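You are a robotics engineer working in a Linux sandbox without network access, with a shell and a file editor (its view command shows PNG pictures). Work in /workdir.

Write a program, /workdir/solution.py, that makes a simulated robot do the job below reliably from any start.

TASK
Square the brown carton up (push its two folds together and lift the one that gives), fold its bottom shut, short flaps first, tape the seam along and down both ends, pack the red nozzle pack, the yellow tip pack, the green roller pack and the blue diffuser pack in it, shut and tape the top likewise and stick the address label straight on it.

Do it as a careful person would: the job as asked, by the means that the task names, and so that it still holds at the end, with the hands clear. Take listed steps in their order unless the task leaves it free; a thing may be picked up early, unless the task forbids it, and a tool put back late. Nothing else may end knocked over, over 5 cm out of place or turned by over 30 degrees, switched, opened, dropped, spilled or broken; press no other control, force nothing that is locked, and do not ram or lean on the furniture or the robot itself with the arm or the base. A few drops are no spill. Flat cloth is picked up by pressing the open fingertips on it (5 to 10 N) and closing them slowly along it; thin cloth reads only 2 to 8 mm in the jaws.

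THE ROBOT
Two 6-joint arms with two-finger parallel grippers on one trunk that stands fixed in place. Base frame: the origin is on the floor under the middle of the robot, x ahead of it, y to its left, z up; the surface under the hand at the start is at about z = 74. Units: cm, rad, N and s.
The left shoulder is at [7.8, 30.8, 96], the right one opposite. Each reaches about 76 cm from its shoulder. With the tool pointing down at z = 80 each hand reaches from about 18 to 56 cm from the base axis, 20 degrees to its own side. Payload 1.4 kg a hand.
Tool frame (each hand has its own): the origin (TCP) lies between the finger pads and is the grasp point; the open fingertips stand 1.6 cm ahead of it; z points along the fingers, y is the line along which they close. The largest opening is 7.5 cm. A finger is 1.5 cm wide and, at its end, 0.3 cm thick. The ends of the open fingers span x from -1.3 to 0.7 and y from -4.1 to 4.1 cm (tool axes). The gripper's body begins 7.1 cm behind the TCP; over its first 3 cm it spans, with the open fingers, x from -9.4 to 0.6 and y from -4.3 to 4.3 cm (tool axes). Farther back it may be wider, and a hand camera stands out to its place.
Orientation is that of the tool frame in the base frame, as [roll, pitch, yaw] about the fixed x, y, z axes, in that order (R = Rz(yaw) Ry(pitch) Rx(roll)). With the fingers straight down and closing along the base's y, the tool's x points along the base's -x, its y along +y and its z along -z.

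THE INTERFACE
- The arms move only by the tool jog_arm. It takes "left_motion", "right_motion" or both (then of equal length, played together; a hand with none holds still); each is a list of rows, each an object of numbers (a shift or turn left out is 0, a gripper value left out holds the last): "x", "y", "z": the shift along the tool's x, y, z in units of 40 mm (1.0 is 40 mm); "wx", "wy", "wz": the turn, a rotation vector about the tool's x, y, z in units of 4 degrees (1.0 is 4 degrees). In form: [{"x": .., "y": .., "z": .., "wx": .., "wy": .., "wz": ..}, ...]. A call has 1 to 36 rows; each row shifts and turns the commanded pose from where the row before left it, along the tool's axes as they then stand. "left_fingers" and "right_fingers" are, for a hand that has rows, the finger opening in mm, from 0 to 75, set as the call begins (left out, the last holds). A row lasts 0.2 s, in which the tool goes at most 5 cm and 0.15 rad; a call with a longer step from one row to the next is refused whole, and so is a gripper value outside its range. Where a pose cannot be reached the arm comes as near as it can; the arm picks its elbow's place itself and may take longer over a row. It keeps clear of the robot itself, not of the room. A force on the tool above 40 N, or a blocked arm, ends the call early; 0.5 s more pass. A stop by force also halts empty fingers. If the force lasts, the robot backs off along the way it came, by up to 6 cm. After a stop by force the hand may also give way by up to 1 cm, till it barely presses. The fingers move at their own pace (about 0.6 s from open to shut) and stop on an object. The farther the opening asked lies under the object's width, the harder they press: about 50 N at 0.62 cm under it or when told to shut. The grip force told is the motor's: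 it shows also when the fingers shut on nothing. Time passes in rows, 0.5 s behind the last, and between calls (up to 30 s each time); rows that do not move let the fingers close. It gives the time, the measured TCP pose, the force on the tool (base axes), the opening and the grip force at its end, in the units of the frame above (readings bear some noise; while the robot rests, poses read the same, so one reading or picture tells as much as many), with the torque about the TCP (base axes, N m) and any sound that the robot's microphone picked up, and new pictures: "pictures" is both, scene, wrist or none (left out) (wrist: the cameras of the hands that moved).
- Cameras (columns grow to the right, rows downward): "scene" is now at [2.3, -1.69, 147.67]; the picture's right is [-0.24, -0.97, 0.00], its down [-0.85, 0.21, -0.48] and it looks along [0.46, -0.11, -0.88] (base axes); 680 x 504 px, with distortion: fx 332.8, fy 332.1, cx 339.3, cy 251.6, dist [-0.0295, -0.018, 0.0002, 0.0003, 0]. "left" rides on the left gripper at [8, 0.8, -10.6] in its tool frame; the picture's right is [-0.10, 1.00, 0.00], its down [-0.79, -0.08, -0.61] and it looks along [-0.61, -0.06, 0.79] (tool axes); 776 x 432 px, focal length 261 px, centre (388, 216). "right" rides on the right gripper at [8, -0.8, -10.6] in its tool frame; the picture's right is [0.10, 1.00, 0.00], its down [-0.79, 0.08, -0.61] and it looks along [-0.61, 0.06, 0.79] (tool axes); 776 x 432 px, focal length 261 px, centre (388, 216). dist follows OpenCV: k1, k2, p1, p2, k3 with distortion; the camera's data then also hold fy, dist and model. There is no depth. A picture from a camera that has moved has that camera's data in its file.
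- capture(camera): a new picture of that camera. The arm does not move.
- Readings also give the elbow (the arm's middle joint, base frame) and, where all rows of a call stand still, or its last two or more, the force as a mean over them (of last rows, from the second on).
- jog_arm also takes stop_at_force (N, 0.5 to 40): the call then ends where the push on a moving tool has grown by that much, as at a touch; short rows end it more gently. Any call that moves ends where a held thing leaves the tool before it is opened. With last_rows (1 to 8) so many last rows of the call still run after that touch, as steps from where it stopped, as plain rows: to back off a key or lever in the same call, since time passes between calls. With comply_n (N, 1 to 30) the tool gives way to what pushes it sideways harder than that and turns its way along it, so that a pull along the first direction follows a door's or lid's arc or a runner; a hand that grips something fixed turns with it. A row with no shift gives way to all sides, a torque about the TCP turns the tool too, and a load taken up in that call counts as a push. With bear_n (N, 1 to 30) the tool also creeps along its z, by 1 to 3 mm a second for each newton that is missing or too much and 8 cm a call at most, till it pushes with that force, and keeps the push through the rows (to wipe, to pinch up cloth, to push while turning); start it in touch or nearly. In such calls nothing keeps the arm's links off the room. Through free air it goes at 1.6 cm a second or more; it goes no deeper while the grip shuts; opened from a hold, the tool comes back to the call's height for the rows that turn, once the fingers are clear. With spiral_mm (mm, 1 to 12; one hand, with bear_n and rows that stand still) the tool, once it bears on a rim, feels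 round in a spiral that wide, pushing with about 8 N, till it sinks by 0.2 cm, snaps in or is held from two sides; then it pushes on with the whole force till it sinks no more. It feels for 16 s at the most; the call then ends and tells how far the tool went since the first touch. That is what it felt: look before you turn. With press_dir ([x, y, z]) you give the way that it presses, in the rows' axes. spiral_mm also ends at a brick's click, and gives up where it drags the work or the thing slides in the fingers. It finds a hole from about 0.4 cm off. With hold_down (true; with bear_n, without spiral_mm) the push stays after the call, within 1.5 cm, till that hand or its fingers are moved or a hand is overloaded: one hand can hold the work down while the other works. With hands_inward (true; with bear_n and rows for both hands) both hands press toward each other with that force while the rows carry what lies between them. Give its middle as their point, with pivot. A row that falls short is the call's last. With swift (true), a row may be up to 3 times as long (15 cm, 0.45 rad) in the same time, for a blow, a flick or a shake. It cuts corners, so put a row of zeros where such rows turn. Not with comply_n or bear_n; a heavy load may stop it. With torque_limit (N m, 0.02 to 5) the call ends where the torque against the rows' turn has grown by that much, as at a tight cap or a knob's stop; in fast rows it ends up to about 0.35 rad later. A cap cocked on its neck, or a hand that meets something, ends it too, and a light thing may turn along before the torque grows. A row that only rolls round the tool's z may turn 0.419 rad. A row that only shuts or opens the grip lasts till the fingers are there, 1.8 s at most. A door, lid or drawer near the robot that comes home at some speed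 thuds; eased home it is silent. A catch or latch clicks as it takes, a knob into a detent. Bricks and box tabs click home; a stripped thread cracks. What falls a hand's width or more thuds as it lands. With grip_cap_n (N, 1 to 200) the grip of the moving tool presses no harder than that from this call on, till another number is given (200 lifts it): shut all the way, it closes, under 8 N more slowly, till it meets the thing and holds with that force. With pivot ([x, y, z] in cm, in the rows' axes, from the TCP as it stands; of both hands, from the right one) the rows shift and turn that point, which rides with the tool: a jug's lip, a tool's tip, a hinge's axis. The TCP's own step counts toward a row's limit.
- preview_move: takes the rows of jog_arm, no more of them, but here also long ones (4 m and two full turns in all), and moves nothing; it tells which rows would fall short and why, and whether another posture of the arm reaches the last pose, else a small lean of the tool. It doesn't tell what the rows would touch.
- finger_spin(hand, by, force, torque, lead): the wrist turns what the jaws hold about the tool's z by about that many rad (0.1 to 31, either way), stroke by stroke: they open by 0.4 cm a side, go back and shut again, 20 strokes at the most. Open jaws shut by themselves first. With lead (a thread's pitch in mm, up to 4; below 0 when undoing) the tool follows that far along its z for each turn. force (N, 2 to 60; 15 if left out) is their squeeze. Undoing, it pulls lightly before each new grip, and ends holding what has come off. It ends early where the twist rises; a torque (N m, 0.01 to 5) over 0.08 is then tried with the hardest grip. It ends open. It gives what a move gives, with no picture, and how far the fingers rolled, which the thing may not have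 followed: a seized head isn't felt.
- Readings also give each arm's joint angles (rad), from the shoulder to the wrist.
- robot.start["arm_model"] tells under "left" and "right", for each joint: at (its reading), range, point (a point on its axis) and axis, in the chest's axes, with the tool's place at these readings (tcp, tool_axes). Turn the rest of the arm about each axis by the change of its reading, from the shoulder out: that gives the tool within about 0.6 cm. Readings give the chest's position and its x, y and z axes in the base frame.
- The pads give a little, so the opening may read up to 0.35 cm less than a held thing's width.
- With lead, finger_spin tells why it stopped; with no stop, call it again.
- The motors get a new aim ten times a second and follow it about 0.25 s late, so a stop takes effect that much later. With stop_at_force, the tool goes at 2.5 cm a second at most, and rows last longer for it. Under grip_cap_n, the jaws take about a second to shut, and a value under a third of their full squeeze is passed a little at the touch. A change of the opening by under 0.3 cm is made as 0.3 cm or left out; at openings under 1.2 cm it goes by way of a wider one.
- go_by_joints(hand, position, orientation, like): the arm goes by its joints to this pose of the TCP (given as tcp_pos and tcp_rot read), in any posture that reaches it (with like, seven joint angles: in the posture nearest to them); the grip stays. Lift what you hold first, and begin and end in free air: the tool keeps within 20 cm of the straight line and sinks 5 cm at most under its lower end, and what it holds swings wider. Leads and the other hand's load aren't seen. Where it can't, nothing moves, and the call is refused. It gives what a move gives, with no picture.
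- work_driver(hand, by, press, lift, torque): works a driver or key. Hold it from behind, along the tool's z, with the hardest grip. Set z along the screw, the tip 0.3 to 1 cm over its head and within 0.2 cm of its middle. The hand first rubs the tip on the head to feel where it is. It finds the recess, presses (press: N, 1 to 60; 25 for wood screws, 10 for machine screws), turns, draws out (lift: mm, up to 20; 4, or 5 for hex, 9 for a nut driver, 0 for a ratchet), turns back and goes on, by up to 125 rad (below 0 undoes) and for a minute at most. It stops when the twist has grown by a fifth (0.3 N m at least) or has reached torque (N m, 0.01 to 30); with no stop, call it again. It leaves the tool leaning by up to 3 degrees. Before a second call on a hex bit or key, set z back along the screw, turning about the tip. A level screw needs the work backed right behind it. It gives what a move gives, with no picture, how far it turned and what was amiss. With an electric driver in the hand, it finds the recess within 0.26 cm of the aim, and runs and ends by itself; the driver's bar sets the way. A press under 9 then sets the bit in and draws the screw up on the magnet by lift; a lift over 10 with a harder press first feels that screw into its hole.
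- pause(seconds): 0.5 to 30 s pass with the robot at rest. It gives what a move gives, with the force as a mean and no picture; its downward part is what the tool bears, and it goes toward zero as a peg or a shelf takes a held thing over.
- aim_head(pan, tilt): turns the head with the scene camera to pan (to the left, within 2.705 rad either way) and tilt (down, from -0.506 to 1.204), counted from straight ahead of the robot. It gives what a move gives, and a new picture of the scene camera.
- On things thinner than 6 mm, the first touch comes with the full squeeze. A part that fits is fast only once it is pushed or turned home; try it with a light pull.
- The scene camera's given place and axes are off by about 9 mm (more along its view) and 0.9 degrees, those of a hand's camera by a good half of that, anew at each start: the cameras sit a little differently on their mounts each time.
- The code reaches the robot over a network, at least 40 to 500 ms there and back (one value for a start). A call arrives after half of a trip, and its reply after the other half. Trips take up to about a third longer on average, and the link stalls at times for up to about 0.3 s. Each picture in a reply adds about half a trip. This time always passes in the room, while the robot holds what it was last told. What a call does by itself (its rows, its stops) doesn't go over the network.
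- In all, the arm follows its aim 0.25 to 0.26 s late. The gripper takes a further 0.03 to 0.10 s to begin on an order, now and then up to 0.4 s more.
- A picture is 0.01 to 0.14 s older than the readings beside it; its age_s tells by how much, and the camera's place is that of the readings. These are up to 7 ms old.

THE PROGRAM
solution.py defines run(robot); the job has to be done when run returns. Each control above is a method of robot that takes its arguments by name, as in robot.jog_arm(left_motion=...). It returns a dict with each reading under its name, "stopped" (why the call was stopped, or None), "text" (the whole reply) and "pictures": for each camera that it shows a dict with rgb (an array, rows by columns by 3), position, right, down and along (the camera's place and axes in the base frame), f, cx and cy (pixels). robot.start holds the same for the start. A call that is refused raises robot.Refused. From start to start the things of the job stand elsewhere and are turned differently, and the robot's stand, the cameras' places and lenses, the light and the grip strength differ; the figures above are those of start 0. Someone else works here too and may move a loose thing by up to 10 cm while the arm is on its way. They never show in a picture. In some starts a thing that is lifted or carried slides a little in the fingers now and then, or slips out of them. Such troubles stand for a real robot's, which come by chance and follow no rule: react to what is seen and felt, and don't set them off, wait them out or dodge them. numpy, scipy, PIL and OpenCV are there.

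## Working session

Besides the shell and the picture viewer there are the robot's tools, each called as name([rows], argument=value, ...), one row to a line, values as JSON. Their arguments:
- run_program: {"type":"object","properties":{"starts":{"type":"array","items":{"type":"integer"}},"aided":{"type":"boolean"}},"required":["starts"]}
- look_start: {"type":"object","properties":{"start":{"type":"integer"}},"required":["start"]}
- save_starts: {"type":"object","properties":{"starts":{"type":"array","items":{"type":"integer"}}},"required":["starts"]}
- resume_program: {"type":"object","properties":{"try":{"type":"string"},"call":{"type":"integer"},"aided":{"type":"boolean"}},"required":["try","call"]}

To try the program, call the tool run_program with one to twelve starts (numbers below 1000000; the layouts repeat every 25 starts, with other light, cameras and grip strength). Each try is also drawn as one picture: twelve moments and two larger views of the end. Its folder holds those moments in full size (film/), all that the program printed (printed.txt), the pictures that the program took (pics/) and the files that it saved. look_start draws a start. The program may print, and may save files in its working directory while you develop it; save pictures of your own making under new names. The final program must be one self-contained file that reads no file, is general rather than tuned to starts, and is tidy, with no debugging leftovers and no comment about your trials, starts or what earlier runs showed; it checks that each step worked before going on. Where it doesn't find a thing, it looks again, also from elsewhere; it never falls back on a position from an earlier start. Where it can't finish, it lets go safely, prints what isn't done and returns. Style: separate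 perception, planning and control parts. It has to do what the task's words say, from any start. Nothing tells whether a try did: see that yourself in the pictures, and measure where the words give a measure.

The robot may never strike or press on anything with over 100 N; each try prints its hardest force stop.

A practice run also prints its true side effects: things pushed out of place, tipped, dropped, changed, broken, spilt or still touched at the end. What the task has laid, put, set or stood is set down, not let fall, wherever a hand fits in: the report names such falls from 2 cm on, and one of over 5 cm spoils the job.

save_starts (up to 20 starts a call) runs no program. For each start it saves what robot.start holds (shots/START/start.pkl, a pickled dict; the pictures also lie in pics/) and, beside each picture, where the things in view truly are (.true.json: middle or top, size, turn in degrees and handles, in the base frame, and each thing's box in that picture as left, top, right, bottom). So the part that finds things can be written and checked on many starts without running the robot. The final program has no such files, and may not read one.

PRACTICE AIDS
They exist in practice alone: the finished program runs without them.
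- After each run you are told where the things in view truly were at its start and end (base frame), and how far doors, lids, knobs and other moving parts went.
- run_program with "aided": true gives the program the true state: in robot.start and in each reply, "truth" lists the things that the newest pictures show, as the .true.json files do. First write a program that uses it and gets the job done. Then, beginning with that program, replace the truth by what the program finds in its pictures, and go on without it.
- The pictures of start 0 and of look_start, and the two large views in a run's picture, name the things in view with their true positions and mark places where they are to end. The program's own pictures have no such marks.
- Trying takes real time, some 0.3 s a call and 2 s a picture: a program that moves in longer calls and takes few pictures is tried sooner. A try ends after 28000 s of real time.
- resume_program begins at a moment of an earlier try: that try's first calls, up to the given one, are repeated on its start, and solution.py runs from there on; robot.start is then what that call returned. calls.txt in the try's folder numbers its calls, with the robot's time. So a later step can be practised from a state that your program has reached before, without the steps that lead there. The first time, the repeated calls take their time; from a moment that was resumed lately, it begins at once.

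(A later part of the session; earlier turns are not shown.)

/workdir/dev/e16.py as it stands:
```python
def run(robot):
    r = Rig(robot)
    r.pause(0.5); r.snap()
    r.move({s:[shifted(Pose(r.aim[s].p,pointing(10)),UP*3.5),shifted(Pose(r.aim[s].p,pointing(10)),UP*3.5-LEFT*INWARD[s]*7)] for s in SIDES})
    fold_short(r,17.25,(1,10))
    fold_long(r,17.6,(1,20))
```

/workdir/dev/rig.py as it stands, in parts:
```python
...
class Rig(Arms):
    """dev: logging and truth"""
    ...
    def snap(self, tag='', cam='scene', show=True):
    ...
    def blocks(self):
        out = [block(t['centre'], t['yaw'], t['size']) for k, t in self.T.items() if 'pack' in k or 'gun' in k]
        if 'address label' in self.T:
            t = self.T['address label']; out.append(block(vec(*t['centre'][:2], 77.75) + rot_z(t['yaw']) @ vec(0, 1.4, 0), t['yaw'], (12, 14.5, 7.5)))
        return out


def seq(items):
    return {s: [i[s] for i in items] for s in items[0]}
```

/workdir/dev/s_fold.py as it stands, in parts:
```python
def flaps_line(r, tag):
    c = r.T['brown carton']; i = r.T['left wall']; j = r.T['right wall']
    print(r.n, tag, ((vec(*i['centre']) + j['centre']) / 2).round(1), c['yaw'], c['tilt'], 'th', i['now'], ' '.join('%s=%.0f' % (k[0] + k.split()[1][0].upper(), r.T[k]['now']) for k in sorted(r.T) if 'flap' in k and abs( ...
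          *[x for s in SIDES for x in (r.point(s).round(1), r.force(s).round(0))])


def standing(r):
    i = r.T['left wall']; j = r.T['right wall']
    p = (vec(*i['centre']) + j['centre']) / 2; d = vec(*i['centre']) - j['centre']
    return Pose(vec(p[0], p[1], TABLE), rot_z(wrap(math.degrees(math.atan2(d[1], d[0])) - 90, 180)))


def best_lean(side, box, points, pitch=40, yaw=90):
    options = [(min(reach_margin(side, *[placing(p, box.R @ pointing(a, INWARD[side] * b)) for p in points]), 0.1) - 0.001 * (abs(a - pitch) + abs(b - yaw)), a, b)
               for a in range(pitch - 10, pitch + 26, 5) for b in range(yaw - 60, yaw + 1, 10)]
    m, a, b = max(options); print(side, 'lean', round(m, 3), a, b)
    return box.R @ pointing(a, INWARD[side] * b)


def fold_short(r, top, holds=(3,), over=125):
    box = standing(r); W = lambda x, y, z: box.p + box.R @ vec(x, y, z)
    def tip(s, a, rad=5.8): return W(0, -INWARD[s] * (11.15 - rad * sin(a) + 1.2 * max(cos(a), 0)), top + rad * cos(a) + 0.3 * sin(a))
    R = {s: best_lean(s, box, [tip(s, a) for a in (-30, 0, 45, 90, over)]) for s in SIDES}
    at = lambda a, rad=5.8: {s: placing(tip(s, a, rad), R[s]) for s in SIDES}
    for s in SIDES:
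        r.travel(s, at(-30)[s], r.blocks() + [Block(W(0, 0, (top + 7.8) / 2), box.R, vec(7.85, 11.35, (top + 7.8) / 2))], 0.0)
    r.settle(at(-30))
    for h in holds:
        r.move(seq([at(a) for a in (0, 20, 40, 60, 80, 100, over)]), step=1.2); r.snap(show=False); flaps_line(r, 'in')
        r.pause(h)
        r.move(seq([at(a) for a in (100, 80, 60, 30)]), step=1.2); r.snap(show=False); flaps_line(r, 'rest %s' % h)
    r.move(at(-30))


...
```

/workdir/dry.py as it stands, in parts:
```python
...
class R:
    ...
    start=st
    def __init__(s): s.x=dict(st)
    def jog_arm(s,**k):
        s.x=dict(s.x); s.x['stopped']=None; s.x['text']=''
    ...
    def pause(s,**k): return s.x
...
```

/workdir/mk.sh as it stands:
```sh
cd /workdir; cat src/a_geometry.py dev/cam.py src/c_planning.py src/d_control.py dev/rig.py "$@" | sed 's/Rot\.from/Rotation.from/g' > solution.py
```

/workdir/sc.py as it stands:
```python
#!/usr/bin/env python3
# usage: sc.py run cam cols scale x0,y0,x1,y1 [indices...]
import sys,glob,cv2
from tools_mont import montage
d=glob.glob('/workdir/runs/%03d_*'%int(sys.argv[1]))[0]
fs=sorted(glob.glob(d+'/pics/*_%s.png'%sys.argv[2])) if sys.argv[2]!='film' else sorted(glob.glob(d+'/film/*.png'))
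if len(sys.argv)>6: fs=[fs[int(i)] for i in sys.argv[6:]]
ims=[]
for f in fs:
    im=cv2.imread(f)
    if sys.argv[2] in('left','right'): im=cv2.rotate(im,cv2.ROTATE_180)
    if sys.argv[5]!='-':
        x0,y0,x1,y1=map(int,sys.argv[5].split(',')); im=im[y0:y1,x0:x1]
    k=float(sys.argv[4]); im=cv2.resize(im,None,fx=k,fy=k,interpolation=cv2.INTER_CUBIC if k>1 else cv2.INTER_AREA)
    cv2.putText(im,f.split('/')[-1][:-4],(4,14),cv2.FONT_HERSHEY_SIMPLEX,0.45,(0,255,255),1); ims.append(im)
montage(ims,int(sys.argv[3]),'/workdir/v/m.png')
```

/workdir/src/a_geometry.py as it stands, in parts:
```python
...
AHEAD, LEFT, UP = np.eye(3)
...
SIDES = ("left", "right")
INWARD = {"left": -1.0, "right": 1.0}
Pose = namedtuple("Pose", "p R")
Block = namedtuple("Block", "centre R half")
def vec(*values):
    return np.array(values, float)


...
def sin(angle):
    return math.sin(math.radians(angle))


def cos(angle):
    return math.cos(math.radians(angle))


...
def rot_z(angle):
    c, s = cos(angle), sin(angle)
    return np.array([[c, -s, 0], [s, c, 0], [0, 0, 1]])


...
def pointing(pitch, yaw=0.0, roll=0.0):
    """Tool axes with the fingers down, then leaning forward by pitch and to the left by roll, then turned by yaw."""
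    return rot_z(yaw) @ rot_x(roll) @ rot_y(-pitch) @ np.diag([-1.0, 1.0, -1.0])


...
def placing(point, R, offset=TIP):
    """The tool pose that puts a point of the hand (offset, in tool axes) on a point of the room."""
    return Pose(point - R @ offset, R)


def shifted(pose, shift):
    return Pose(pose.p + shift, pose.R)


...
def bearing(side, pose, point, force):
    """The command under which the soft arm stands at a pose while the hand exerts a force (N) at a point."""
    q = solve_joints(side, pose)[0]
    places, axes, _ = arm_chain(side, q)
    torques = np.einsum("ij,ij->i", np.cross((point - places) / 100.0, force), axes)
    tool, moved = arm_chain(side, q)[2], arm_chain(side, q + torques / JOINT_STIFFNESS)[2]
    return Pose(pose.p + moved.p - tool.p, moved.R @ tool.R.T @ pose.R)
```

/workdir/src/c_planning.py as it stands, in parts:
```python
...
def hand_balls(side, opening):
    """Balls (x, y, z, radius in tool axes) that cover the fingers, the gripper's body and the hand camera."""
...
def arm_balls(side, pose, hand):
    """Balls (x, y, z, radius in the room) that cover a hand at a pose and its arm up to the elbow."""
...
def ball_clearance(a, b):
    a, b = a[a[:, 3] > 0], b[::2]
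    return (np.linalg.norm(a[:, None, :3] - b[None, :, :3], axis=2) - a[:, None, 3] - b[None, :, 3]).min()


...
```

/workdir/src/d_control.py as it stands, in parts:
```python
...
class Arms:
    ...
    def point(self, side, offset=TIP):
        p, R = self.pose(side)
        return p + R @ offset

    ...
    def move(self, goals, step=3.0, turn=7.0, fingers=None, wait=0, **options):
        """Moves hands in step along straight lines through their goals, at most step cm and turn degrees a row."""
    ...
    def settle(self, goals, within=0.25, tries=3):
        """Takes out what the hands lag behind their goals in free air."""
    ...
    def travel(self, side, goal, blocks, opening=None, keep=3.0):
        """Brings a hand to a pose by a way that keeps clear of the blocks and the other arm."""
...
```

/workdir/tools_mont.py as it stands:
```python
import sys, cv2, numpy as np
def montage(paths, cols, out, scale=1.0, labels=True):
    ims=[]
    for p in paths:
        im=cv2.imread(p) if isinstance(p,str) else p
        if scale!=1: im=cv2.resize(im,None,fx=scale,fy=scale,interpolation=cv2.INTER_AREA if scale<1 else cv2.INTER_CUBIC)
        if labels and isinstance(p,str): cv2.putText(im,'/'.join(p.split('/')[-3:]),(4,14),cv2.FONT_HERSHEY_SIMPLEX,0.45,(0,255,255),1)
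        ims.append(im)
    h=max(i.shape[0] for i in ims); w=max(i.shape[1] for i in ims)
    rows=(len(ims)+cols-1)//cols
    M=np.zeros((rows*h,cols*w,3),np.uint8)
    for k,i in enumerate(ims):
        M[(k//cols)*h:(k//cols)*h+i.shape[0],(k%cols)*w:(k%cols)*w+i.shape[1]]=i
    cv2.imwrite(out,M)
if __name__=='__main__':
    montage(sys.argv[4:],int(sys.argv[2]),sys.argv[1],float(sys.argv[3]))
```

resume_program(try="040_start5", call=97, aided=true)

```text
start 5: the program ran to its end; ended at 283 s after 37 calls; force stops 0; side effects: pk carton back bottom is still touched; pk carton front bottom is still touched; picture: runs/041_start5/film.png
truly, at the start (base frame, cm): brown carton middle [43.0, -13.4, 74.2], turned -96.0 degrees; red nozzle pack middle [39.0, 21.1, 75.5], turned -96.0 degrees; brown carton inside top [38.5, -13.0, 81.8], turned -96.0 degrees; yellow tip pack middle [34.0, 10.4, 75.4], turned -117.0 degrees; green roller pack middle [51.1, 8.7, 75.6], turned 92.0 degrees; blue diffuser pack middle [47.7, 25.8, 75.5], turned -115.0 degrees; address label middle [67.2, 13.6, 81.5], turned -99.0 degrees; brown carton left bottom flap middle [34.9, -9.1, 74.8], turned to 0.0 degrees (shut 90.0, open 0.0); brown carton front bottom flap middle [34.1, -12.5, 74.2], turned to 0.0 degrees (shut 90.0, open 0.0); brown carton left wall middle [43.3, -9.9, 74.8], turned to 2.0 degrees (shut 90.0, open 0.0); brown carton back bottom flap middle [32.7, -27.5, 75.1], turned to 0.0 degrees (shut 90.0, open 0.0); brown carton back wall middle [41.5, -28.3, 75.1], turned to 178.0 degrees (shut 90.0, open 0.0); brown carton left top flap middle [51.8, -10.7, 74.8], turned to 0.0 degrees (shut 90.0, open 0.0); brown carton front top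 flap middle [51.8, -14.3, 74.2], turned to 0.0 degrees (shut 90.0, open 0.0); brown carton back top flap middle [50.4, -29.2, 75.1], turned to 0.0 degrees (shut 90.0, open 0.0); red tape gun middle [56.8, -42.5, 76.9], turned 15.0 degrees
truly, at the end (base frame, cm): brown carton middle [35.2, 0.3, 86.6], turned -106.0 degrees; red nozzle pack middle [46.7, 44.9, 75.5], turned 2.0 degrees; brown carton inside top [42.5, -1.9, 91.1], turned -106.0 degrees; yellow tip pack middle [56.4, 34.1, 75.4], turned -1.0 degrees; green roller pack middle [36.5, 44.6, 75.6], turned -177.0 degrees; blue diffuser pack middle [55.5, 44.7, 75.5], turned -175.0 degrees; address label middle [67.2, 13.6, 81.5], turned -99.0 degrees; brown carton back bottom flap middle [49.7, -4.0, 95.5], turned to 3.4 degrees (shut 90.0, open 0.0); brown carton front bottom flap middle [35.3, 0.2, 95.5], turned to 2.9 degrees (shut 90.0, open 0.0); brown carton back wall middle [49.9, -4.1, 86.6], turned to 90.0 degrees (shut 90.0, open 0.0); brown carton left bottom flap middle [44.7, 5.4, 92.7], turned to 68.7 degrees (shut 90.0, open 0.0); brown carton right bottom flap middle [40.4, -9.2, 92.8], turned to 67.4 degrees (shut 90.0, open 0.0); brown carton left wall middle [45.7, 8.8, 86.6], turned to 90.0 degrees (shut 90.0, open 0.0); brown carton front top flap middle [35.2, 0.3, 77.8], turned to -0.0 degrees (shut 90.0, open 0.0); brown carton back top flap middle [49.9, -4.0, 77.8], turned to 0.8 degrees (shut 90.0, open 0.0); brown carton left top flap middle [45.7, 8.8, 78.2], turned to -0.0 degrees (shut 90.0, open 0.0)
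truly, parts that move: brown carton left bottom flap turns from 90 (shut) to 0 (open) degrees: 0 at the start, 0 to 115 on the way, 68.7 at the end; brown carton front bottom flap turns from 90 (shut) to 0 (open) degrees: 0 at the start, 0 to 7.6 on the way, 2.9 at the end; brown carton left wall turns from 90 (shut) to 0 (open) degrees: 2 at the start, 2 to 94.9 on the way, 90 at the end; brown carton back bottom flap turns from 90 (shut) to 0 (open) degrees: 0 at the start, -0.2 to 7.6 on the way, 3.4 at the end; brown carton back wall turns from 90 (shut) to 0 (open) degrees: 178 at the start, 85.1 to 178 on the way, 90 at the end; brown carton left top flap turns from 90 (shut) to 0 (open) degrees: 0 at the start, 0 to 0 on the way, -0 at the end; brown carton front top flap turns from 90 (shut) to 0 (open) degrees: 0 at the start, -11.6 to 1 on the way, -0 at the end; brown carton back top flap turns from 90 (shut) to 0 (open) degrees: 0 at the start, 0 to 12.5 on the way, 0.8 at the end
  #2  ([34.6, -2.6, 86.6], -88.0, 90) lB=1 th=90
left lean 0.1 40 90
right lean 0.1 40 90
8 in [42.6 -1.7 86.6] -88.0 90 th 87.6 lB=113 rB=112 [43.   3.2 89.9] [-1. -0.  3.] [43.4 -7.6 89.9] [0. 1. 4.]
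11 rest 1 [42.3 -1.7 86.6] -88.0 90 th 87.4 lB=62 rB=61 [41.9  6.9 96. ] [ 0. -0. -1.] [ 42.5 -11.6  96.1] [3. 2. 0.]
13 in [42.4 -1.7 86.6] -88.0 90 th 87.5 lB=114 rB=112 [42.6  3.1 89.6] [ 0. -2.  3.] [43.1 -7.6 89.7] [1. 1. 4.]
16 rest 10 [42.3 -1.7 86.6] -88.0 90 th 87.4 lB=69 rB=67 [41.9  6.9 96.1] [-0.  0. -2.] [ 42.5 -11.4  96. ] [-1. -0. -2.]
left lean 0.1 40 90
right lean 0.085 55 90
21 half [42.2 -2.1 86.6] -97.0 90 th 90.0 bB=7 fB=7 lB=69 rB=68 [35.4  0.8 96.7] [-6.  4.  3.] [49.9 -4.5 96.8] [10. -2.  3.]
23 in [43.2 -2.3 86.6] -97.0 90 th 90.0 bB=7 bT=8 fB=7 fT=-7 lB=69 rB=68 [36.3  0.4 96.4] [-11.   5.  17.] [51.3 -4.6 97. ] [ 8. -4. 10.]
25 press [43.8 -2.4 86.5] -97.0 90 th 89.9 bB=7 bT=12 fB=7 fT=-12 lB=69 rB=68 [36.7  0.1 95.9] [-9.  5. 20.] [51.9 -4.7 96.9] [ 7. -2. 10.]
28 rest 1 [42.3 -1.9 86.6] -102.0 90 th 91.5 lB=69 rB=67 [34.7  1.1 96.2] [1. 1. 1.] [49.8 -4.3 96.8] [-3. -2. -1.]
30 half [42.3 -2.2 86.6] -103.0 90 th 90.0 bB=7 fB=7 lB=69 rB=68 [35.7  0.4 96.6] [-7.  3.  1.] [49.4 -4.3 96.5] [ 6. -0.  2.]
32 in [43.3 -2.4 86.6] -103.0 90 th 89.9 bB=7 bT=8 fB=7 fT=-7 lB=69 rB=68 [36.6 -0.1 96.3] [-8.  6. 17.] [50.8 -4.5 96.8] [ 9. -4.  9.]
34 press [43.8 -2.6 86.5] -103.0 90 th 89.9 bB=7 bT=11 fB=7 fT=-10 lB=69 rB=68 [37.  -0.4 95.7] [-10.   6.  16.] [51.3 -4.5 96.8] [ 8. -5. 11.]
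37 rest 20 [42.6 -1.9 86.6] -106.0 90 th 90.0 bB=3 fB=3 lB=69 rB=67 [35.1  0.9 96.1] [ 1. -0.  1.] [49.7 -4.5 96.7] [-8. -2. -2.]
```

```bash
cd /workdir && python3 - <<'EOF'
s=open('dev/s_fold.py').read()
a=s.index('def fold_short')
s=s[:a]+'''def fold_short(r, top, holds=(3,), over=145):
    box = standing(r); W = lambda x, y, z: box.p + box.R @ vec(x, y, z)
    def tip(s, a, rad=6.0): return W(0, -INWARD[s] * (11.15 - rad * sin(a) + 0.9 * cos(a)), top + rad * cos(a) + 0.4 * sin(a))
    def axes(s, a): return box.R @ pointing(np.interp(a, (60, 130), (40, 24)), INWARD[s] * 90)
    at = lambda a: {s: placing(tip(s, a), axes(s, a)) for s in SIDES}
    def pushing(a):
        F = 3.5 * min(a / 50, 1)
        return {s: bearing(s, at(a)[s], tip(s, a), box.R @ vec(0, INWARD[s] * cos(a), -sin(a)) * F) for s in SIDES}
    for s in SIDES:
        r.travel(s, at(-30)[s], r.blocks() + [Block(W(0, 0, (top + 7.8) / 2), box.R, vec(7.85, 11.35, (top + 7.8) / 2))], 0.0)
    r.settle(at(-30))
    for h in holds:
        r.move(seq([pushing(a) for a in (0, 20, 40, 60, 80, 100, 120, over)]), step=1.2); r.snap(show=False); flaps_line(r, 'in')
        r.settle(at(over)); flaps_line(r, 'settled'); print(tip('left', over), tip('right', over))
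        r.pause(h)
        r.move(seq([at(a) for a in (120, 100, 80, 60, 30)]), step=1.2); r.snap(show=False); flaps_line(r, 'rest %s' % h)
    r.move(at(-30))


def fold_long(r, top, holds=(3,)):
    box = standing(r); W = lambda x, y, z: box.p + box.R @ vec(x, y, z)
    def tip(s, a):
        rad = np.interp(a, (30, 90), (5.5, 4.6))
        return W(INWARD[s] * (7.7 - rad * sin(a) + 1.0 * cos(a)), -INWARD[s] * np.interp(a, (40, 90), (-0.3, 1.5)), top + rad * cos(a) + 0.4 * sin(a))
    R = {s: best_lean(s, box, [tip(s, a) for a in (-30, 0, 45, 90)], 50) for s in SIDES}
    at = lambda a: {s: placing(tip(s, a), R[s]) for s in SIDES}
    def pushing(a):
        F = 5 * min(a / 50, 1)
        return {s: bearing(s, at(a)[s], tip(s, a), box.R @ vec(-INWARD[s] * cos(a), 0, -sin(a)) * F) for s in SIDES}
    print('hands', min(ball_clearance(*[arm_balls(s, at(a)[s], hand_balls(s, 0)) for s in SIDES]) for a in (0, 45, 90)))
    for s in SIDES:
        r.travel(s, at(-30)[s], r.blocks() + [Block(W(0, 0, (top + 7.5) / 2), box.R, vec(7.85, 11.35, (top + 7.5) / 2))], 0.0)
    r.settle(at(-30))
    for h in holds:
        r.move(seq([pushing(a) for a in (0, 20, 40)]), step=1.0); r.snap(show=False); flaps_line(r, 'half')
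        if r.T['front bottom flap']['now'] < 12 and 'dry' not in r.reply: return
        r.move(seq([pushing(a) for a in (60, 80, 90)]), step=1.0); r.snap(show=False); flaps_line(r, 'in')
        r.move({s: shifted(pushing(90)[s], -UP) for s in SIDES}, step=0.5); r.snap(show=False); flaps_line(r, 'press')
        r.pause(h)
        r.move(seq([at(a) for a in (80, 60, 40, 20)]), step=1.2); r.snap(show=False); flaps_line(r, 'rest %s' % h)
'''
open('dev/s_fold.py','w').write(s)
s=open('dry.py').read()
s=s.replace("s.x=dict(st)\n","s.x=dict(st,dry=1)\n")
open('dry.py','w').write(s)
EOF
sed -i 's/(1,10))/(15,))/; s/(1,20))/(25,))/' dev/e16.py; ./mk.sh dev/s_fold.py dev/e16.py && ./dry.py 5 40 19 2>&1 | cut -c1-200 | grep -v '^[0-9]* [0-9a-z ]* \[4'
```

```text
  #2  ([34.6, -2.6, 86.6], -88.0, 90) lB=1 th=90
[42.05  4.57 86.56] [42.55 -9.37 86.56]
left lean 0.1 50 90
right lean 0.092 55 90
hands 4.053102959518403
```

resume_program(try="040_start5", call=97, aided=true)

```text
start 5: the program ran to its end; ended at 282 s after 26 calls; force stops 0; side effects: none; picture: runs/042_start5/film.png
truly, at the start (base frame, cm): brown carton middle [43.0, -13.4, 74.2], turned -96.0 degrees; red nozzle pack middle [39.0, 21.1, 75.5], turned -96.0 degrees; brown carton inside top [38.5, -13.0, 81.8], turned -96.0 degrees; yellow tip pack middle [34.0, 10.4, 75.4], turned -117.0 degrees; green roller pack middle [51.1, 8.7, 75.6], turned 92.0 degrees; blue diffuser pack middle [47.7, 25.8, 75.5], turned -115.0 degrees; address label middle [67.2, 13.6, 81.5], turned -99.0 degrees; brown carton left bottom flap middle [34.9, -9.1, 74.8], turned to 0.0 degrees (shut 90.0, open 0.0); brown carton front bottom flap middle [34.1, -12.5, 74.2], turned to 0.0 degrees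 (shut 90.0, open 0.0); brown carton left wall middle [43.3, -9.9, 74.8], turned to 2.0 degrees (shut 90.0, open 0.0); brown carton back bottom flap middle [32.7, -27.5, 75.1], turned to 0.0 degrees (shut 90.0, open 0.0); brown carton back wall middle [41.5, -28.3, 75.1], turned to 178.0 degrees (shut 90.0, open 0.0); brown carton left top flap middle [51.8, -10.7, 74.8], turned to 0.0 degrees (shut 90.0, open 0.0); brown carton front top flap middle [51.8, -14.3, 74.2], turned to 0.0 degrees (shut 90.0, open 0.0); brown carton back top flap middle [50.4, -29.2, 75.1], turned to 0.0 degrees (shut 90.0, open 0.0); red tape gun middle [56.8, -42.5, 76.9], turned 15.0 degrees
truly, at the end (base frame, cm): brown carton middle [35.2, -1.1, 86.6], turned -101.0 degrees; red nozzle pack middle [46.7, 44.9, 75.5], turned 2.0 degrees; brown carton inside top [42.7, -2.5, 91.1], turned -101.0 degrees; yellow tip pack middle [56.4, 34.1, 75.4], turned -1.0 degrees; green roller pack middle [36.5, 44.6, 75.6], turned -177.0 degrees; blue diffuser pack middle [55.5, 44.7, 75.5], turned -175.0 degrees; address label middle [67.2, 13.6, 81.5], turned -99.0 degrees; brown carton front bottom flap middle [35.7, -1.2, 95.5], turned to 8.5 degrees (shut 90.0, open 0.0); brown carton back bottom flap middle [49.2, -3.1, 95.3], turned to 18.9 degrees (shut 90.0, open 0.0); brown carton back wall middle [50.4, -3.3, 86.6], turned to 87.7 degrees (shut 90.0, open 0.0); brown carton left bottom flap middle [44.3, 5.0, 91.4], turned to 88.5 degrees (shut 90.0, open 0.0); brown carton right bottom flap middle [41.3, -9.4, 91.3], turned to 89.6 degrees (shut 90.0, open 0.0); brown carton left wall middle [44.9, 8.8, 86.6], turned to 92.3 degrees (shut 90.0, open 0.0); brown carton right wall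 middle [40.7, -13.2, 86.6], turned to 92.3 degrees (shut 90.0, open 0.0); brown carton front top flap middle [35.2, -1.1, 77.8], turned to -0.5 degrees (shut 90.0, open 0.0); brown carton back top flap middle [50.3, -3.3, 77.8], turned to 0.7 degrees (shut 90.0, open 0.0)
truly, parts that move: brown carton left bottom flap turns from 90 (shut) to 0 (open) degrees: 0 at the start, 0 to 151.4 on the way, 88.5 at the end; brown carton front bottom flap turns from 90 (shut) to 0 (open) degrees: 0 at the start, 0 to 19.9 on the way, 8.5 at the end; brown carton left wall turns from 90 (shut) to 0 (open) degrees: 2 at the start, 2 to 92.4 on the way, 92.3 at the end; brown carton back bottom flap turns from 90 (shut) to 0 (open) degrees: 0 at the start, -0.2 to 36.1 on the way, 18.9 at the end; brown carton back wall turns from 90 (shut) to 0 (open) degrees: 178 at the start, 87.6 to 178 on the way, 87.7 at the end; brown carton left top flap turns from 90 (shut) to 0 (open) degrees: 0 at the start, 0 to 0 on the way, -0 at the end; brown carton front top flap turns from 90 (shut) to 0 (open) degrees: 0 at the start, -11.1 to 1 on the way, -0.5 at the end; brown carton back top flap turns from 90 (shut) to 0 (open) degrees: 0 at the start, 0 to 13 on the way, 0.7 at the end
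  #2  ([34.6, -2.6, 86.6], -88.0, 90) lB=1 th=90
8 in [42.2 -1.9 86.6] -88.0 90 th 88.9 lB=150 rB=147 [41.8  5.2 86.5] [-0. -4.  2.] [42.5 -9.5 86.7] [1. 3. 2.]
11 settled [42.2 -1.9 86.6] -88.0 90 th 88.9 lB=148 rB=147 [42.1  4.6 86.4] [ 6. -4.  0.] [42.5 -9.5 86.7] [-1.  1.  2.]
[42.05  4.57 86.56] [42.55 -9.37 86.56]
14 rest 15 [42.2 -1.9 86.6] -88.0 90 th 88.8 lB=89 rB=90 [41.9  6.6 96.3] [ 1.  0. -0.] [ 42.4 -11.3  96.5] [-4. -0. -3.]
left lean 0.1 50 90
right lean 0.09 60 90
hands 5.028667267724485
19 half [42.4 -2.1 86.6] -99.0 90 th 92.4 bB=20 fB=15 lB=89 rB=90 [36.2 -2.2 96.3] [-5.  0.  6.] [48.3 -1.6 96.6] [-0. -0.  2.]
21 in [43.5 -2.4 86.6] -100.0 90 th 91.9 bB=32 bT=9 fB=20 fT=-7 lB=89 rB=90 [36.9 -1.7 93.9] [-4. -1. 14.] [48.9 -2.6 95.3] [ 4.  4. 12.]
23 press [44.1 -2.6 86.5] -99.0 90 th 91.4 bB=35 bT=12 fB=19 fT=-11 lB=89 rB=90 [37.5 -1.8 93.9] [-5.  1. 16.] [49.2 -2.5 95.1] [ 3.  2. 12.]
26 rest 25 [42.8 -2.2 86.6] -101.0 90 th 92.3 bB=19 fB=8 lB=88 rB=90 [35.4 -2.1 96.6] [ 3. -3.  1.] [49.3 -1.5 96.9] [-6. -2. -1.]
```

```bash
cd /workdir && python3 - <<'EOF'
s=open('dev/s_fold.py').read()
a=s.index('def fold_long')
s=s[:a]+'''def fold_long(r, top, hold=15):
    box = standing(r); W = lambda x, y, z: box.p + box.R @ vec(x, y, z)
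    def tip(s, a):
        rad = np.interp(a, (45, 90), (5.9, 5.0))
        return W(INWARD[s] * (7.7 - rad * sin(a) + 0.7 * cos(a)), -INWARD[s] * np.interp(a, (10, 30, 50, 90), (-2.0, -0.6, -0.3, 1.5)), top + rad * cos(a) + 0.3 * sin(a))
    R = {s: best_lean(s, box, [tip(s, a) for a in (-30, 0, 45, 90)], 50) for s in SIDES}
    at = lambda a: {s: placing(tip(s, a), R[s]) for s in SIDES}
    extra = {s: np.zeros(3) for s in SIDES}
    def pushing(a):
        F = 5 * min(max(a, 0) / 20, 1)
        return {s: bearing(s, at(a)[s], tip(s, a), box.R @ vec(-INWARD[s] * cos(a), 0, -sin(a)) * F + extra[s]) for s in SIDES}
    print('hands', min(ball_clearance(*[arm_balls(s, at(a)[s], hand_balls(s, 0)) for s in SIDES]) for a in (0, 45, 90)))
    for s in SIDES:
        r.travel(s, at(-25)[s], r.blocks() + [Block(W(0, 0, (top + 7.5) / 2), box.R, vec(7.85, 11.35, (top + 7.5) / 2))], 0.0)
    r.settle(at(-25))
    for a in (10, 20, 30, 45, 60, 75, 90, 90):
        r.move(pushing(a), step=0.8); flaps_line(r, a)
        for s in SIDES:
            extra[s] = np.clip(extra[s] + 1.5 * (tip(s, a) - r.point(s)), -5, 5)
        print('     ', *[(box.R.T @ (tip(s, a) - r.point(s))).round(1) for s in SIDES], extra['left'], extra['right'])
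    r.snap(show=False)
    r.pause(hold)
    r.move(seq([at(a) for a in (80, 60, 40, 20)]), step=1.2); r.snap(show=False); flaps_line(r, 'rest')
'''
open('dev/s_fold.py','w').write(s)
EOF
cat > dev/e16.py <<'EOF'
def run(robot):
    r = Rig(robot)
    r.pause(0.5); r.snap()
    fold_long(r,17.6)
EOF
./mk.sh dev/s_fold.py dev/e16.py && ./dry.py 5 42 15 2>&1 | cut -c1-200 | grep -E '!!|rror|lean|hands'; sed -n '110,114p' runs/042_start5/calls.txt
```

```text
left lean 0.1 50 90
right lean 0.09 60 90
hands 4.045746192041973
110 237.2 s jog_arm
111 237.3 s capture
112 238.5 s jog_arm
113 242.7 s jog_arm
114 246.8 s jog_arm
```

resume_program(try="042_start5", call=112, aided=true)

```text
start 5: the program ran to its end; ended at 279 s after 17 calls; force stops 0; side effects: none; picture: runs/043_start5/film.png
truly, at the start (base frame, cm): brown carton middle [43.0, -13.4, 74.2], turned -96.0 degrees; red nozzle pack middle [39.0, 21.1, 75.5], turned -96.0 degrees; brown carton inside top [38.5, -13.0, 81.8], turned -96.0 degrees; yellow tip pack middle [34.0, 10.4, 75.4], turned -117.0 degrees; green roller pack middle [51.1, 8.7, 75.6], turned 92.0 degrees; blue diffuser pack middle [47.7, 25.8, 75.5], turned -115.0 degrees; address label middle [67.2, 13.6, 81.5], turned -99.0 degrees; brown carton left bottom flap middle [34.9, -9.1, 74.8], turned to 0.0 degrees (shut 90.0, open 0.0); brown carton front bottom flap middle [34.1, -12.5, 74.2], turned to 0.0 degrees (shut 90.0, open 0.0); brown carton left wall middle [43.3, -9.9, 74.8], turned to 2.0 degrees (shut 90.0, open 0.0); brown carton back bottom flap middle [32.7, -27.5, 75.1], turned to 0.0 degrees (shut 90.0, open 0.0); brown carton back wall middle [41.5, -28.3, 75.1], turned to 178.0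 degrees (shut 90.0, open 0.0); brown carton left top flap middle [51.8, -10.7, 74.8], turned to 0.0 degrees (shut 90.0, open 0.0); brown carton front top flap middle [51.8, -14.3, 74.2], turned to 0.0 degrees (shut 90.0, open 0.0); brown carton back top flap middle [50.4, -29.2, 75.1], turned to 0.0 degrees (shut 90.0, open 0.0); red tape gun middle [56.8, -42.5, 76.9], turned 15.0 degrees
truly, at the end (base frame, cm): brown carton middle [28.7, 1.5, 86.6], turned -107.0 degrees; red nozzle pack middle [46.7, 44.9, 75.5], turned 2.0 degrees; brown carton inside top [36.0, -0.8, 91.1], turned -107.0 degrees; yellow tip pack middle [56.4, 34.1, 75.4], turned -1.0 degrees; green roller pack middle [36.5, 44.6, 75.6], turned -177.0 degrees; blue diffuser pack middle [55.5, 44.7, 75.5], turned -175.0 degrees; address label middle [67.2, 13.6, 81.5], turned -99.0 degrees; brown carton front bottom flap middle [30.3, 1.0, 95.1], turned to 27.2 degrees (shut 90.0, open 0.0); brown carton back bottom flap middle [42.1, -3.2, 95.4], turned to 17.5 degrees (shut 90.0, open 0.0); brown carton right bottom flap middle [33.9, -8.1, 91.4], turned to 89.5 degrees (shut 90.0, open 0.0); brown carton left bottom flap middle [37.9, 6.1, 91.4], turned to 88.5 degrees (shut 90.0, open 0.0); brown carton back wall middle [43.2, -3.5, 86.6], turned to 92.2 degrees (shut 90.0, open 0.0); brown carton right wall middle [32.7, -11.7, 86.6], turned to 87.8 degrees (shut 90.0, open 0.0); brown carton left wall middle [39.2, 9.7, 86.6], turned to 87.8 degrees (shut 90.0, open 0.0); brown carton front top flap middle [28.7, 1.5, 77.8], turned to 1.1 degrees (shut 90.0, open 0.0); brown carton back top flap middle [43.1, -3.5, 77.8], turned to 2.0 degrees (shut 90.0, open 0.0)
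truly, parts that move: brown carton left bottom flap turns from 90 (shut) to 0 (open) degrees: 0 at the start, 0 to 151.4 on the way, 88.5 at the end; brown carton front bottom flap turns from 90 (shut) to 0 (open) degrees: 0 at the start, 0 to 68 on the way, 27.2 at the end; brown carton left wall turns from 90 (shut) to 0 (open) degrees: 2 at the start, 2 to 92.4 on the way, 87.8 at the end; brown carton back bottom flap turns from 90 (shut) to 0 (open) degrees: 0 at the start, -0.2 to 42.3 on the way, 17.5 at the end; brown carton back wall turns from 90 (shut) to 0 (open) degrees: 178 at the start, 87.6 to 178 on the way, 92.2 at the end; brown carton left top flap turns from 90 (shut) to 0 (open) degrees: 0 at the start, 0 to 0 on the way, -0 at the end; brown carton front top flap turns from 90 (shut) to 0 (open) degrees: 0 at the start, -0.1 to 5.7 on the way, 1.1 at the end; brown carton back top flap turns from 90 (shut) to 0 (open) degrees: 0 at the start, -2.2 to 9.6 on the way, 2 at the end
  #2  ([34.6, -2.1, 86.6], -88.0, 90) lB=89 th=89 rB=90
left lean 0.1 50 90
right lean 0.09 60 90
hands 4.045746192041973
6 10 [41.7 -2.1 86.6] -98.0 90 th 92.4 bB=8 fB=9 lB=89 rB=90 [34.8 -3.7 97.3] [-1. -1.  1.] [49.6 -0.1 96.4] [7. 1. 1.]
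      [ 0.1 -0.5  0.2] [-0.   0.5  1. ] [ 0.21 -0.69  0.29] [-0.06  0.78  1.55]
7 20 [42.  -2.2 86.9] -99.0 88 th 89.8 bB=14 fB=14 lB=89 rB=90 [35.6 -3.4 97.1] [-9.  1.  0.] [48.6 -0.5 96.8] [ 5. -0. -1.]
      [ 0.4 -0.1  0.1] [-0.   0.1  0.5] [ 0.83 -0.83  0.51] [-0.13  0.96  2.27]
8 30 [42.2 -2.4 86.7] -100.0 89 th 87.4 bB=16 fB=15 lB=89 rB=90 [36.  -3.1 97. ] [-8.  0.  2.] [48.5 -1.1 96.7] [ 8.  1. -1.]
      [ 1.   0.4 -0.1] [-0.9  0.   0.2] [ 2.25 -0.23  0.32] [-1.5   0.92  2.51]
9 45 [42.2 -2.4 86.6] -100.0 90 th 87.4 bB=21 fB=22 lB=89 rB=90 [36.8 -3.1 96.7] [-8. -1.  5.] [48.1 -1.2 96.5] [10.  1.  2.]
      [ 1.5  0.6 -0.7] [-1.8 -0.1 -0.6] [ 4.41  0.82 -0.75] [-4.22  0.64  1.67]
10 60 [41.5 -2.3 86.6] -100.0 90 th 87.4 bB=42 fB=68 fT=6 lB=89 rB=90 [40.9 -1.2 95.1] [-3.  1.  4.] [45.8 -1.3 95.7] [7. 1. 5.]
      [-1.8 -0.6 -0.5] [-0.3 -0.6 -1.1] [ 1.7  -0.18 -1.47] [-4.67 -0.22  0.05]
11 75 [35.4 -0.8 86.6] -106.0 90 th 88.4 bB=11 fB=31 fT=6 lB=89 rB=90 [41.6 -0.5 93.5] [-0. -1.  8.] [42.7 -3.1 91.7] [ 2. -0.  3.]
      [-2.1 -0.6 -0.2] [2.3 0.4 1.6] [-1.47 -1.28 -1.79] [-1.21  0.45  2.43]
12 90 [36.6 -1.1 86.7] -107.0 91 th 88.3 bB=33 bT=7 fB=30 fT=6 lB=89 rB=90 [39.7 -0.3 92.7] [-1.  2. 10.] [44.3 -3.8 90.6] [ 2. -0.  1.]
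      [-0.2 -0.2 -0.8] [0.8 0.5 1.3] [-1.78 -1.61 -2.97] [-0.08  1.18  4.31]
13 90 [36.8 -1.2 86.6] -107.0 90 th 88.3 bB=36 bT=10 fB=28 fT=6 lB=89 rB=90 [39.4 -0.3 92.5] [ 0.  2. 12.] [44.8 -3.3 91.5] [ 0. -1.  1.]
      [ 0.  -0.2 -0.6] [ 0.2 -0.   0.4] [-1.7  -1.95 -3.81] [0.21 1.13 4.93]
17 rest [36.  -1.  86.6] -107.0 90 th 87.8 bB=18 fB=27 lB=88 rB=90 [36.1 -3.5 97. ] [ 2. -1.  0.] [48.6 -0.6 97.5] [-3.  0. -1.]
```

```bash
cd /workdir && ls runs/043_start5/film; tail -18 runs/043_start5/calls.txt | head -14 | tr '\n' ';'; ./sc.py 43 film 3 2.0 200,60,440,260 3 4 5 6 7 8
```

```text
00_198s.png
01_210s.png
02_210s.png
03_234s.png
04_240s.png
05_253s.png
06_253s.png
07_260s.png
08_276s.png
09_279s.png
10_279s.png
11_279s.png
112 238.5 s jog_arm;113 239.6 s pause;114 239.7 s capture;115 244.1 s jog_arm;116 247.9 s jog_arm;117 248.7 s jog_arm;118 250.7 s jog_arm;119 252.3 s jog_arm;120 253.3 s jog_arm;121 254.4 s jog_arm;122 256.0 s jog_arm;123 257.6 s jog_arm;124 259.2 s jog_arm;125 260.4 s jog_arm;
```

View /workdir/v/m.png

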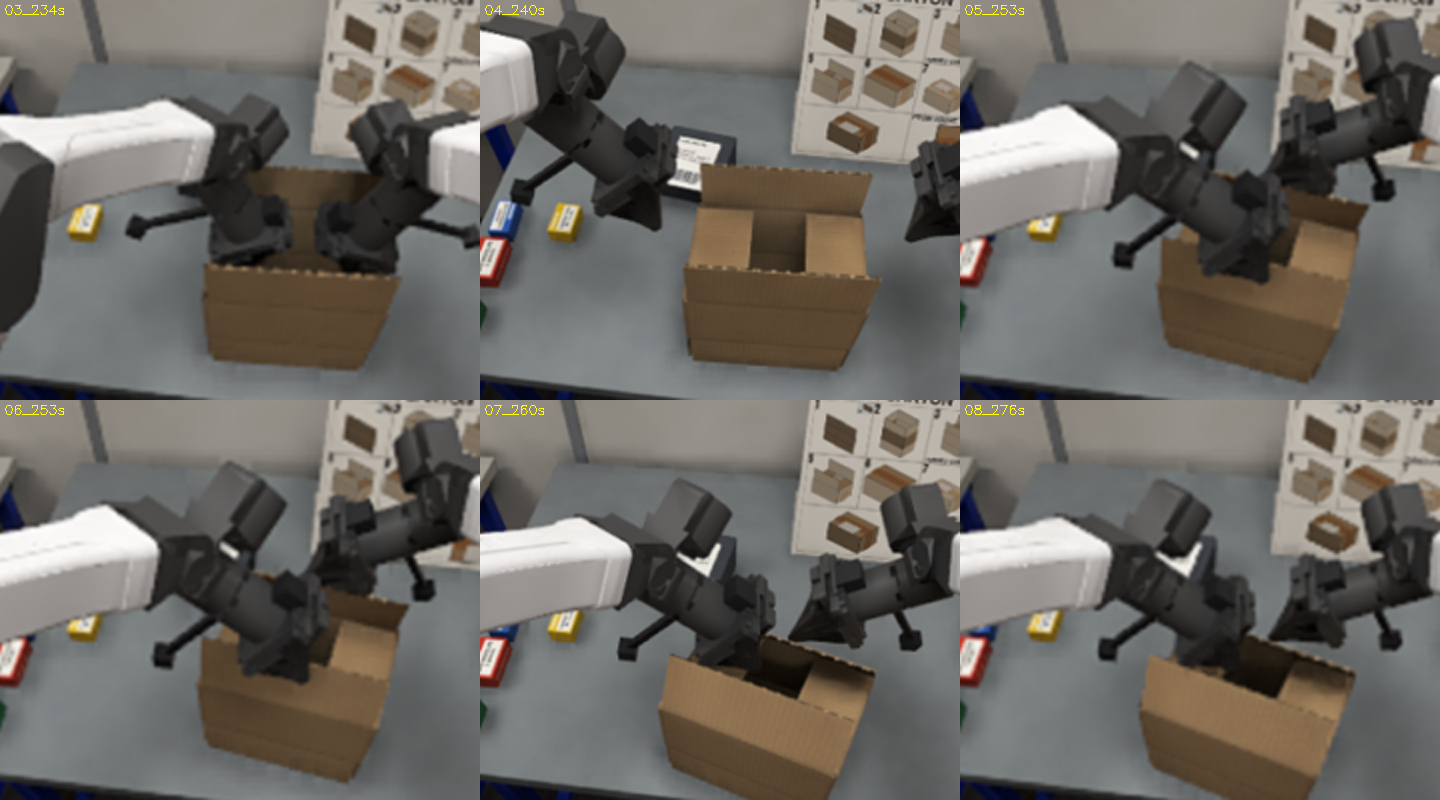

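```bash
cd /workdir && sed -i 's/def fold_long(r, top, hold=15):/def fold_long(r, top, hold=15, angles=(10, 20, 30, 45, 60, 75, 90, 90)):/; s/for a in (10, 20, 30, 45, 60, 75, 90, 90):/for a in angles:/; s/r.move(seq(\[at(a) for a in (80, 60, 40, 20)\])/r.move(seq([at(a) for a in (80, 60, 40, 20, 0) if a < angles[-1]])/' dev/s_fold.py && cat > dev/e16.py <<'EOF'
def run(robot):
    r = Rig(robot)
    r.pause(0.5); r.snap()
    r.move({s:[shifted(Pose(r.aim[s].p,pointing(10)),UP*3.5),shifted(Pose(r.aim[s].p,pointing(10)),UP*3.5-LEFT*INWARD[s]*7)] for s in SIDES})
    fold_long(r,17.6,1,(10,15,20,25,30,35))
EOF
./mk.sh dev/s_fold.py dev/e16.py && ./dry.py 5 40 19 2>&1 | cut -c1-200 | grep -E '!!|rror|lean|hands'
```

```text
left lean 0.1 50 90
right lean 0.09 60 90
hands 4.04574619204198
```

resume_program(try="040_start5", call=97, aided=true)

```text
start 5: the program ran to its end; ended at 229 s after 17 calls; force stops 0; side effects: none; picture: runs/044_start5/film.png
truly, at the start (base frame, cm): brown carton middle [43.0, -13.4, 74.2], turned -96.0 degrees; red nozzle pack middle [39.0, 21.1, 75.5], turned -96.0 degrees; brown carton inside top [38.5, -13.0, 81.8], turned -96.0 degrees; yellow tip pack middle [34.0, 10.4, 75.4], turned -117.0 degrees; green roller pack middle [51.1, 8.7, 75.6], turned 92.0 degrees; blue diffuser pack middle [47.7, 25.8, 75.5], turned -115.0 degrees; address label middle [67.2, 13.6, 81.5], turned -99.0 degrees; brown carton left bottom flap middle [34.9, -9.1, 74.8], turned to 0.0 degrees (shut 90.0, open 0.0); brown carton front bottom flap middle [34.1, -12.5, 74.2], turned to 0.0 degrees (shut 90.0, open 0.0); brown carton left wall middle [43.3, -9.9, 74.8], turned to 2.0 degrees (shut 90.0, open 0.0); brown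 carton back bottom flap middle [32.7, -27.5, 75.1], turned to 0.0 degrees (shut 90.0, open 0.0); brown carton back wall middle [41.5, -28.3, 75.1], turned to 178.0 degrees (shut 90.0, open 0.0); brown carton left top flap middle [51.8, -10.7, 74.8], turned to 0.0 degrees (shut 90.0, open 0.0); brown carton front top flap middle [51.8, -14.3, 74.2], turned to 0.0 degrees (shut 90.0, open 0.0); brown carton back top flap middle [50.4, -29.2, 75.1], turned to 0.0 degrees (shut 90.0, open 0.0); red tape gun middle [56.8, -42.5, 76.9], turned 15.0 degrees
truly, at the end (base frame, cm): brown carton middle [35.1, -1.2, 86.6], turned -98.0 degrees; red nozzle pack middle [46.7, 44.9, 75.5], turned 2.0 degrees; brown carton inside top [42.7, -2.3, 91.1], turned -98.0 degrees; yellow tip pack middle [56.4, 34.1, 75.4], turned -1.0 degrees; green roller pack middle [36.5, 44.6, 75.6], turned -177.0 degrees; blue diffuser pack middle [55.5, 44.7, 75.5], turned -175.0 degrees; address label middle [67.2, 13.6, 81.5], turned -99.0 degrees; brown carton front bottom flap middle [35.5, -1.3, 95.5], turned to 5.0 degrees (shut 90.0, open 0.0); brown carton back bottom flap middle [49.6, -4.4, 95.5], turned to 9.0 degrees (shut 90.0, open 0.0); brown carton back wall middle [50.2, -4.5, 86.6], turned to 94.8 degrees (shut 90.0, open 0.0); brown carton left bottom flap middle [44.1, 8.2, 95.1], turned to 0.2 degrees (shut 90.0, open 0.0); brown carton right bottom flap middle [41.1, -14.0, 95.1], turned to -0.8 degrees (shut 90.0, open 0.0); brown carton left wall middle [44.2, 8.2, 86.6], turned to 85.2 degrees (shut 90.0, open 0.0); brown carton right wall middle [41.2, -14.0, 86.6], turned to 85.2 degrees (shut 90.0, open 0.0); brown carton front top flap middle [35.2, -1.3, 77.8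], turned to 0.5 degrees (shut 90.0, open 0.0); brown carton back top flap middle [50.1, -4.5, 77.8], turned to 0.6 degrees (shut 90.0, open 0.0)
truly, parts that move: brown carton left bottom flap turns from 90 (shut) to 0 (open) degrees: 0 at the start, 0 to 1.4 on the way, 0.2 at the end; brown carton front bottom flap turns from 90 (shut) to 0 (open) degrees: 0 at the start, 0 to 16.9 on the way, 5 at the end; brown carton left wall turns from 90 (shut) to 0 (open) degrees: 2 at the start, 2 to 95.8 on the way, 85.2 at the end; brown carton back bottom flap turns from 90 (shut) to 0 (open) degrees: 0 at the start, -0.2 to 22.6 on the way, 9 at the end; brown carton back wall turns from 90 (shut) to 0 (open) degrees: 178 at the start, 84.2 to 178 on the way, 94.8 at the end; brown carton left top flap turns from 90 (shut) to 0 (open) degrees: 0 at the start, 0 to 0 on the way, -0 at the end; brown carton front top flap turns from 90 (shut) to 0 (open) degrees: 0 at the start, 0 to 1 on the way, 0.5 at the end; brown carton back top flap turns from 90 (shut) to 0 (open) degrees: 0 at the start, 0 to 0.6 on the way, 0.6 at the end
  #2  ([34.6, -2.6, 86.6], -88.0, 90) lB=1 th=90
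left lean 0.1 50 90
right lean 0.09 60 90
hands 4.04574619204198
8 10 [42.  -2.4 86.6] -98.0 90 th 95.8 bB=9 fB=8 [35.1 -4.3 97.2] [-5.  1. -1.] [49.6 -0.2 97.1] [10.  0.  2.]
      [-0.1 -0.4  0.2] [0.  0.  0.4] [-0.07 -0.56  0.36] [0.03 0.02 0.61]
9 15 [42.  -2.6 86.7] -99.0 90 th 95.3 bB=13 fB=10 [35.2 -4.2 97.2] [-5.  0. -1.] [48.9 -0.4 96.9] [11.  0.  1.]
      [ 0.3 -0.1  0.2] [ 0.2 -0.1  0.4] [ 0.35 -0.67  0.65] [ 0.3  -0.1   1.28]
10 20 [42.1 -2.6 86.7] -98.0 90 th 91.0 bB=15 fB=12 [35.8 -3.8 97.1] [-9.  2. -2.] [48.6 -0.9 96.9] [10. -0.  0.]
      [ 0.3 -0.1  0.1] [-0.   0.   0.3] [ 0.73 -0.84  0.85] [ 0.25 -0.06  1.75]
11 25 [42.2 -2.9 86.6] -98.0 90 th 87.9 bB=17 fB=13 [36.1 -3.6 97.1] [-4. -1.  2.] [48.6 -1.4 96.7] [ 5. -0.  1.]
      [ 0.4  0.1 -0. ] [-0.5  0.2  0.3] [ 1.32 -0.71  0.83] [-0.45  0.23  2.27]
12 30 [42.4 -2.8 86.6] -98.0 90 th 84.4 bB=20 fB=15 [36.5 -3.2 97. ] [-8.  1.  2.] [48.3 -1.7 96.7] [ 8. -1.  0.]
      [ 0.4  0.  -0.1] [-0.7  0.1  0.2] [ 1.98 -0.66  0.63] [-1.49  0.37  2.57]
13 35 [42.5 -2.8 86.6] -96.0 90 th 82.3 bB=22 fB=17 [36.8 -3.1 96.9] [-8.  1.  2.] [48.  -1.8 96.8] [10.  0.  1.]
      [ 0.6 -0.  -0.3] [-0.8  0.2 -0.2] [ 2.89 -0.64  0.17] [-2.75  0.55  2.32]
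17 rest [42.7 -2.9 86.6] -98.0 90 th 85.2 bB=9 fB=5 [34.1 -4.6 97.3] [ 4. -1.  2.] [50.6 -0.3 97.4] [-6. -1. -1.]
```

```bash
cd /workdir && python3 - <<'EOF'
s=open('dev/s_fold.py').read()
a=s.index('def fold_long')
s=s[:a]+'''def fold_long(r, top, hold=15):
    box = standing(r); W = lambda x, y, z: box.p + box.R @ vec(x, y, z)
    def tip(s, a):
        rad = np.interp(a, (45, 90), (5.2, 4.8))
        return W(INWARD[s] * (7.7 - rad * sin(a) + 0.7 * cos(a)), -INWARD[s] * np.interp(a, (15, 45, 90), (-1.0, 0.0, 1.5)), top + rad * cos(a) + 0.3 * sin(a))
    R = {s: best_lean(s, Pose(box.p, box.R @ rot_z(10)), [tip(s, a) for a in (-25, 0, 45, 90)], 50) for s in SIDES}
    at = lambda a: {s: placing(tip(s, a), R[s]) for s in SIDES}
    def pushing(a, F, d):
        return {s: bearing(s, at(a)[s], tip(s, a), box.R @ vec(-INWARD[s] * cos(d), 0, -sin(d)) * F) for s in SIDES}
    def angle():
        l, rr = (box.R.T @ (r.point(s) - box.p) for s in SIDES)
        return math.degrees(math.atan2(7.7 - (rr[0] - l[0]) / 2, (l[2] + rr[2]) / 2 - top)) + 5
    print('hands', min(ball_clearance(*[arm_balls(s, at(a)[s], hand_balls(s, 0)) for s in SIDES]) for a in (0, 45, 90)))
    for s in SIDES:
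        r.travel(s, at(-25)[s], r.blocks() + [Block(W(0, 0, (top + 7.5) / 2), box.R, vec(7.85, 11.35, (top + 7.5) / 2))], 0.0)
    r.settle(at(-25))
    a, F = -5, 3
    for k in range(14):
        r.move(pushing(min(a + 15, 92), F, min(a + 15, 90)), step=0.8)
        new = angle(); flaps_line(r, '%.0f F%.1f' % (new, F))
        if new > 88: break
        F = min(F + 1.5, 11) if new - a < 9 else max(4.5, F - 1)
        a = new
    r.snap(show=False)
    r.pause(hold)
    r.move(seq([at(a) for a in (80, 60, 40, 20)]), step=1.2); r.snap(show=False); flaps_line(r, 'rest')
'''
open('dev/s_fold.py','w').write(s)
EOF
cat > dev/e16.py <<'EOF'
def run(robot):
    r = Rig(robot)
    r.pause(0.5); r.snap()
    fold_long(r,17.6)
EOF
./mk.sh dev/s_fold.py dev/e16.py && ./dry.py 5 42 15 2>&1 | cut -c1-200 | grep -E '!!|rror|lean|hands'
```

```text
left lean 0.1 50 90
right lean 0.085 55 80
hands 4.779107019950577
```

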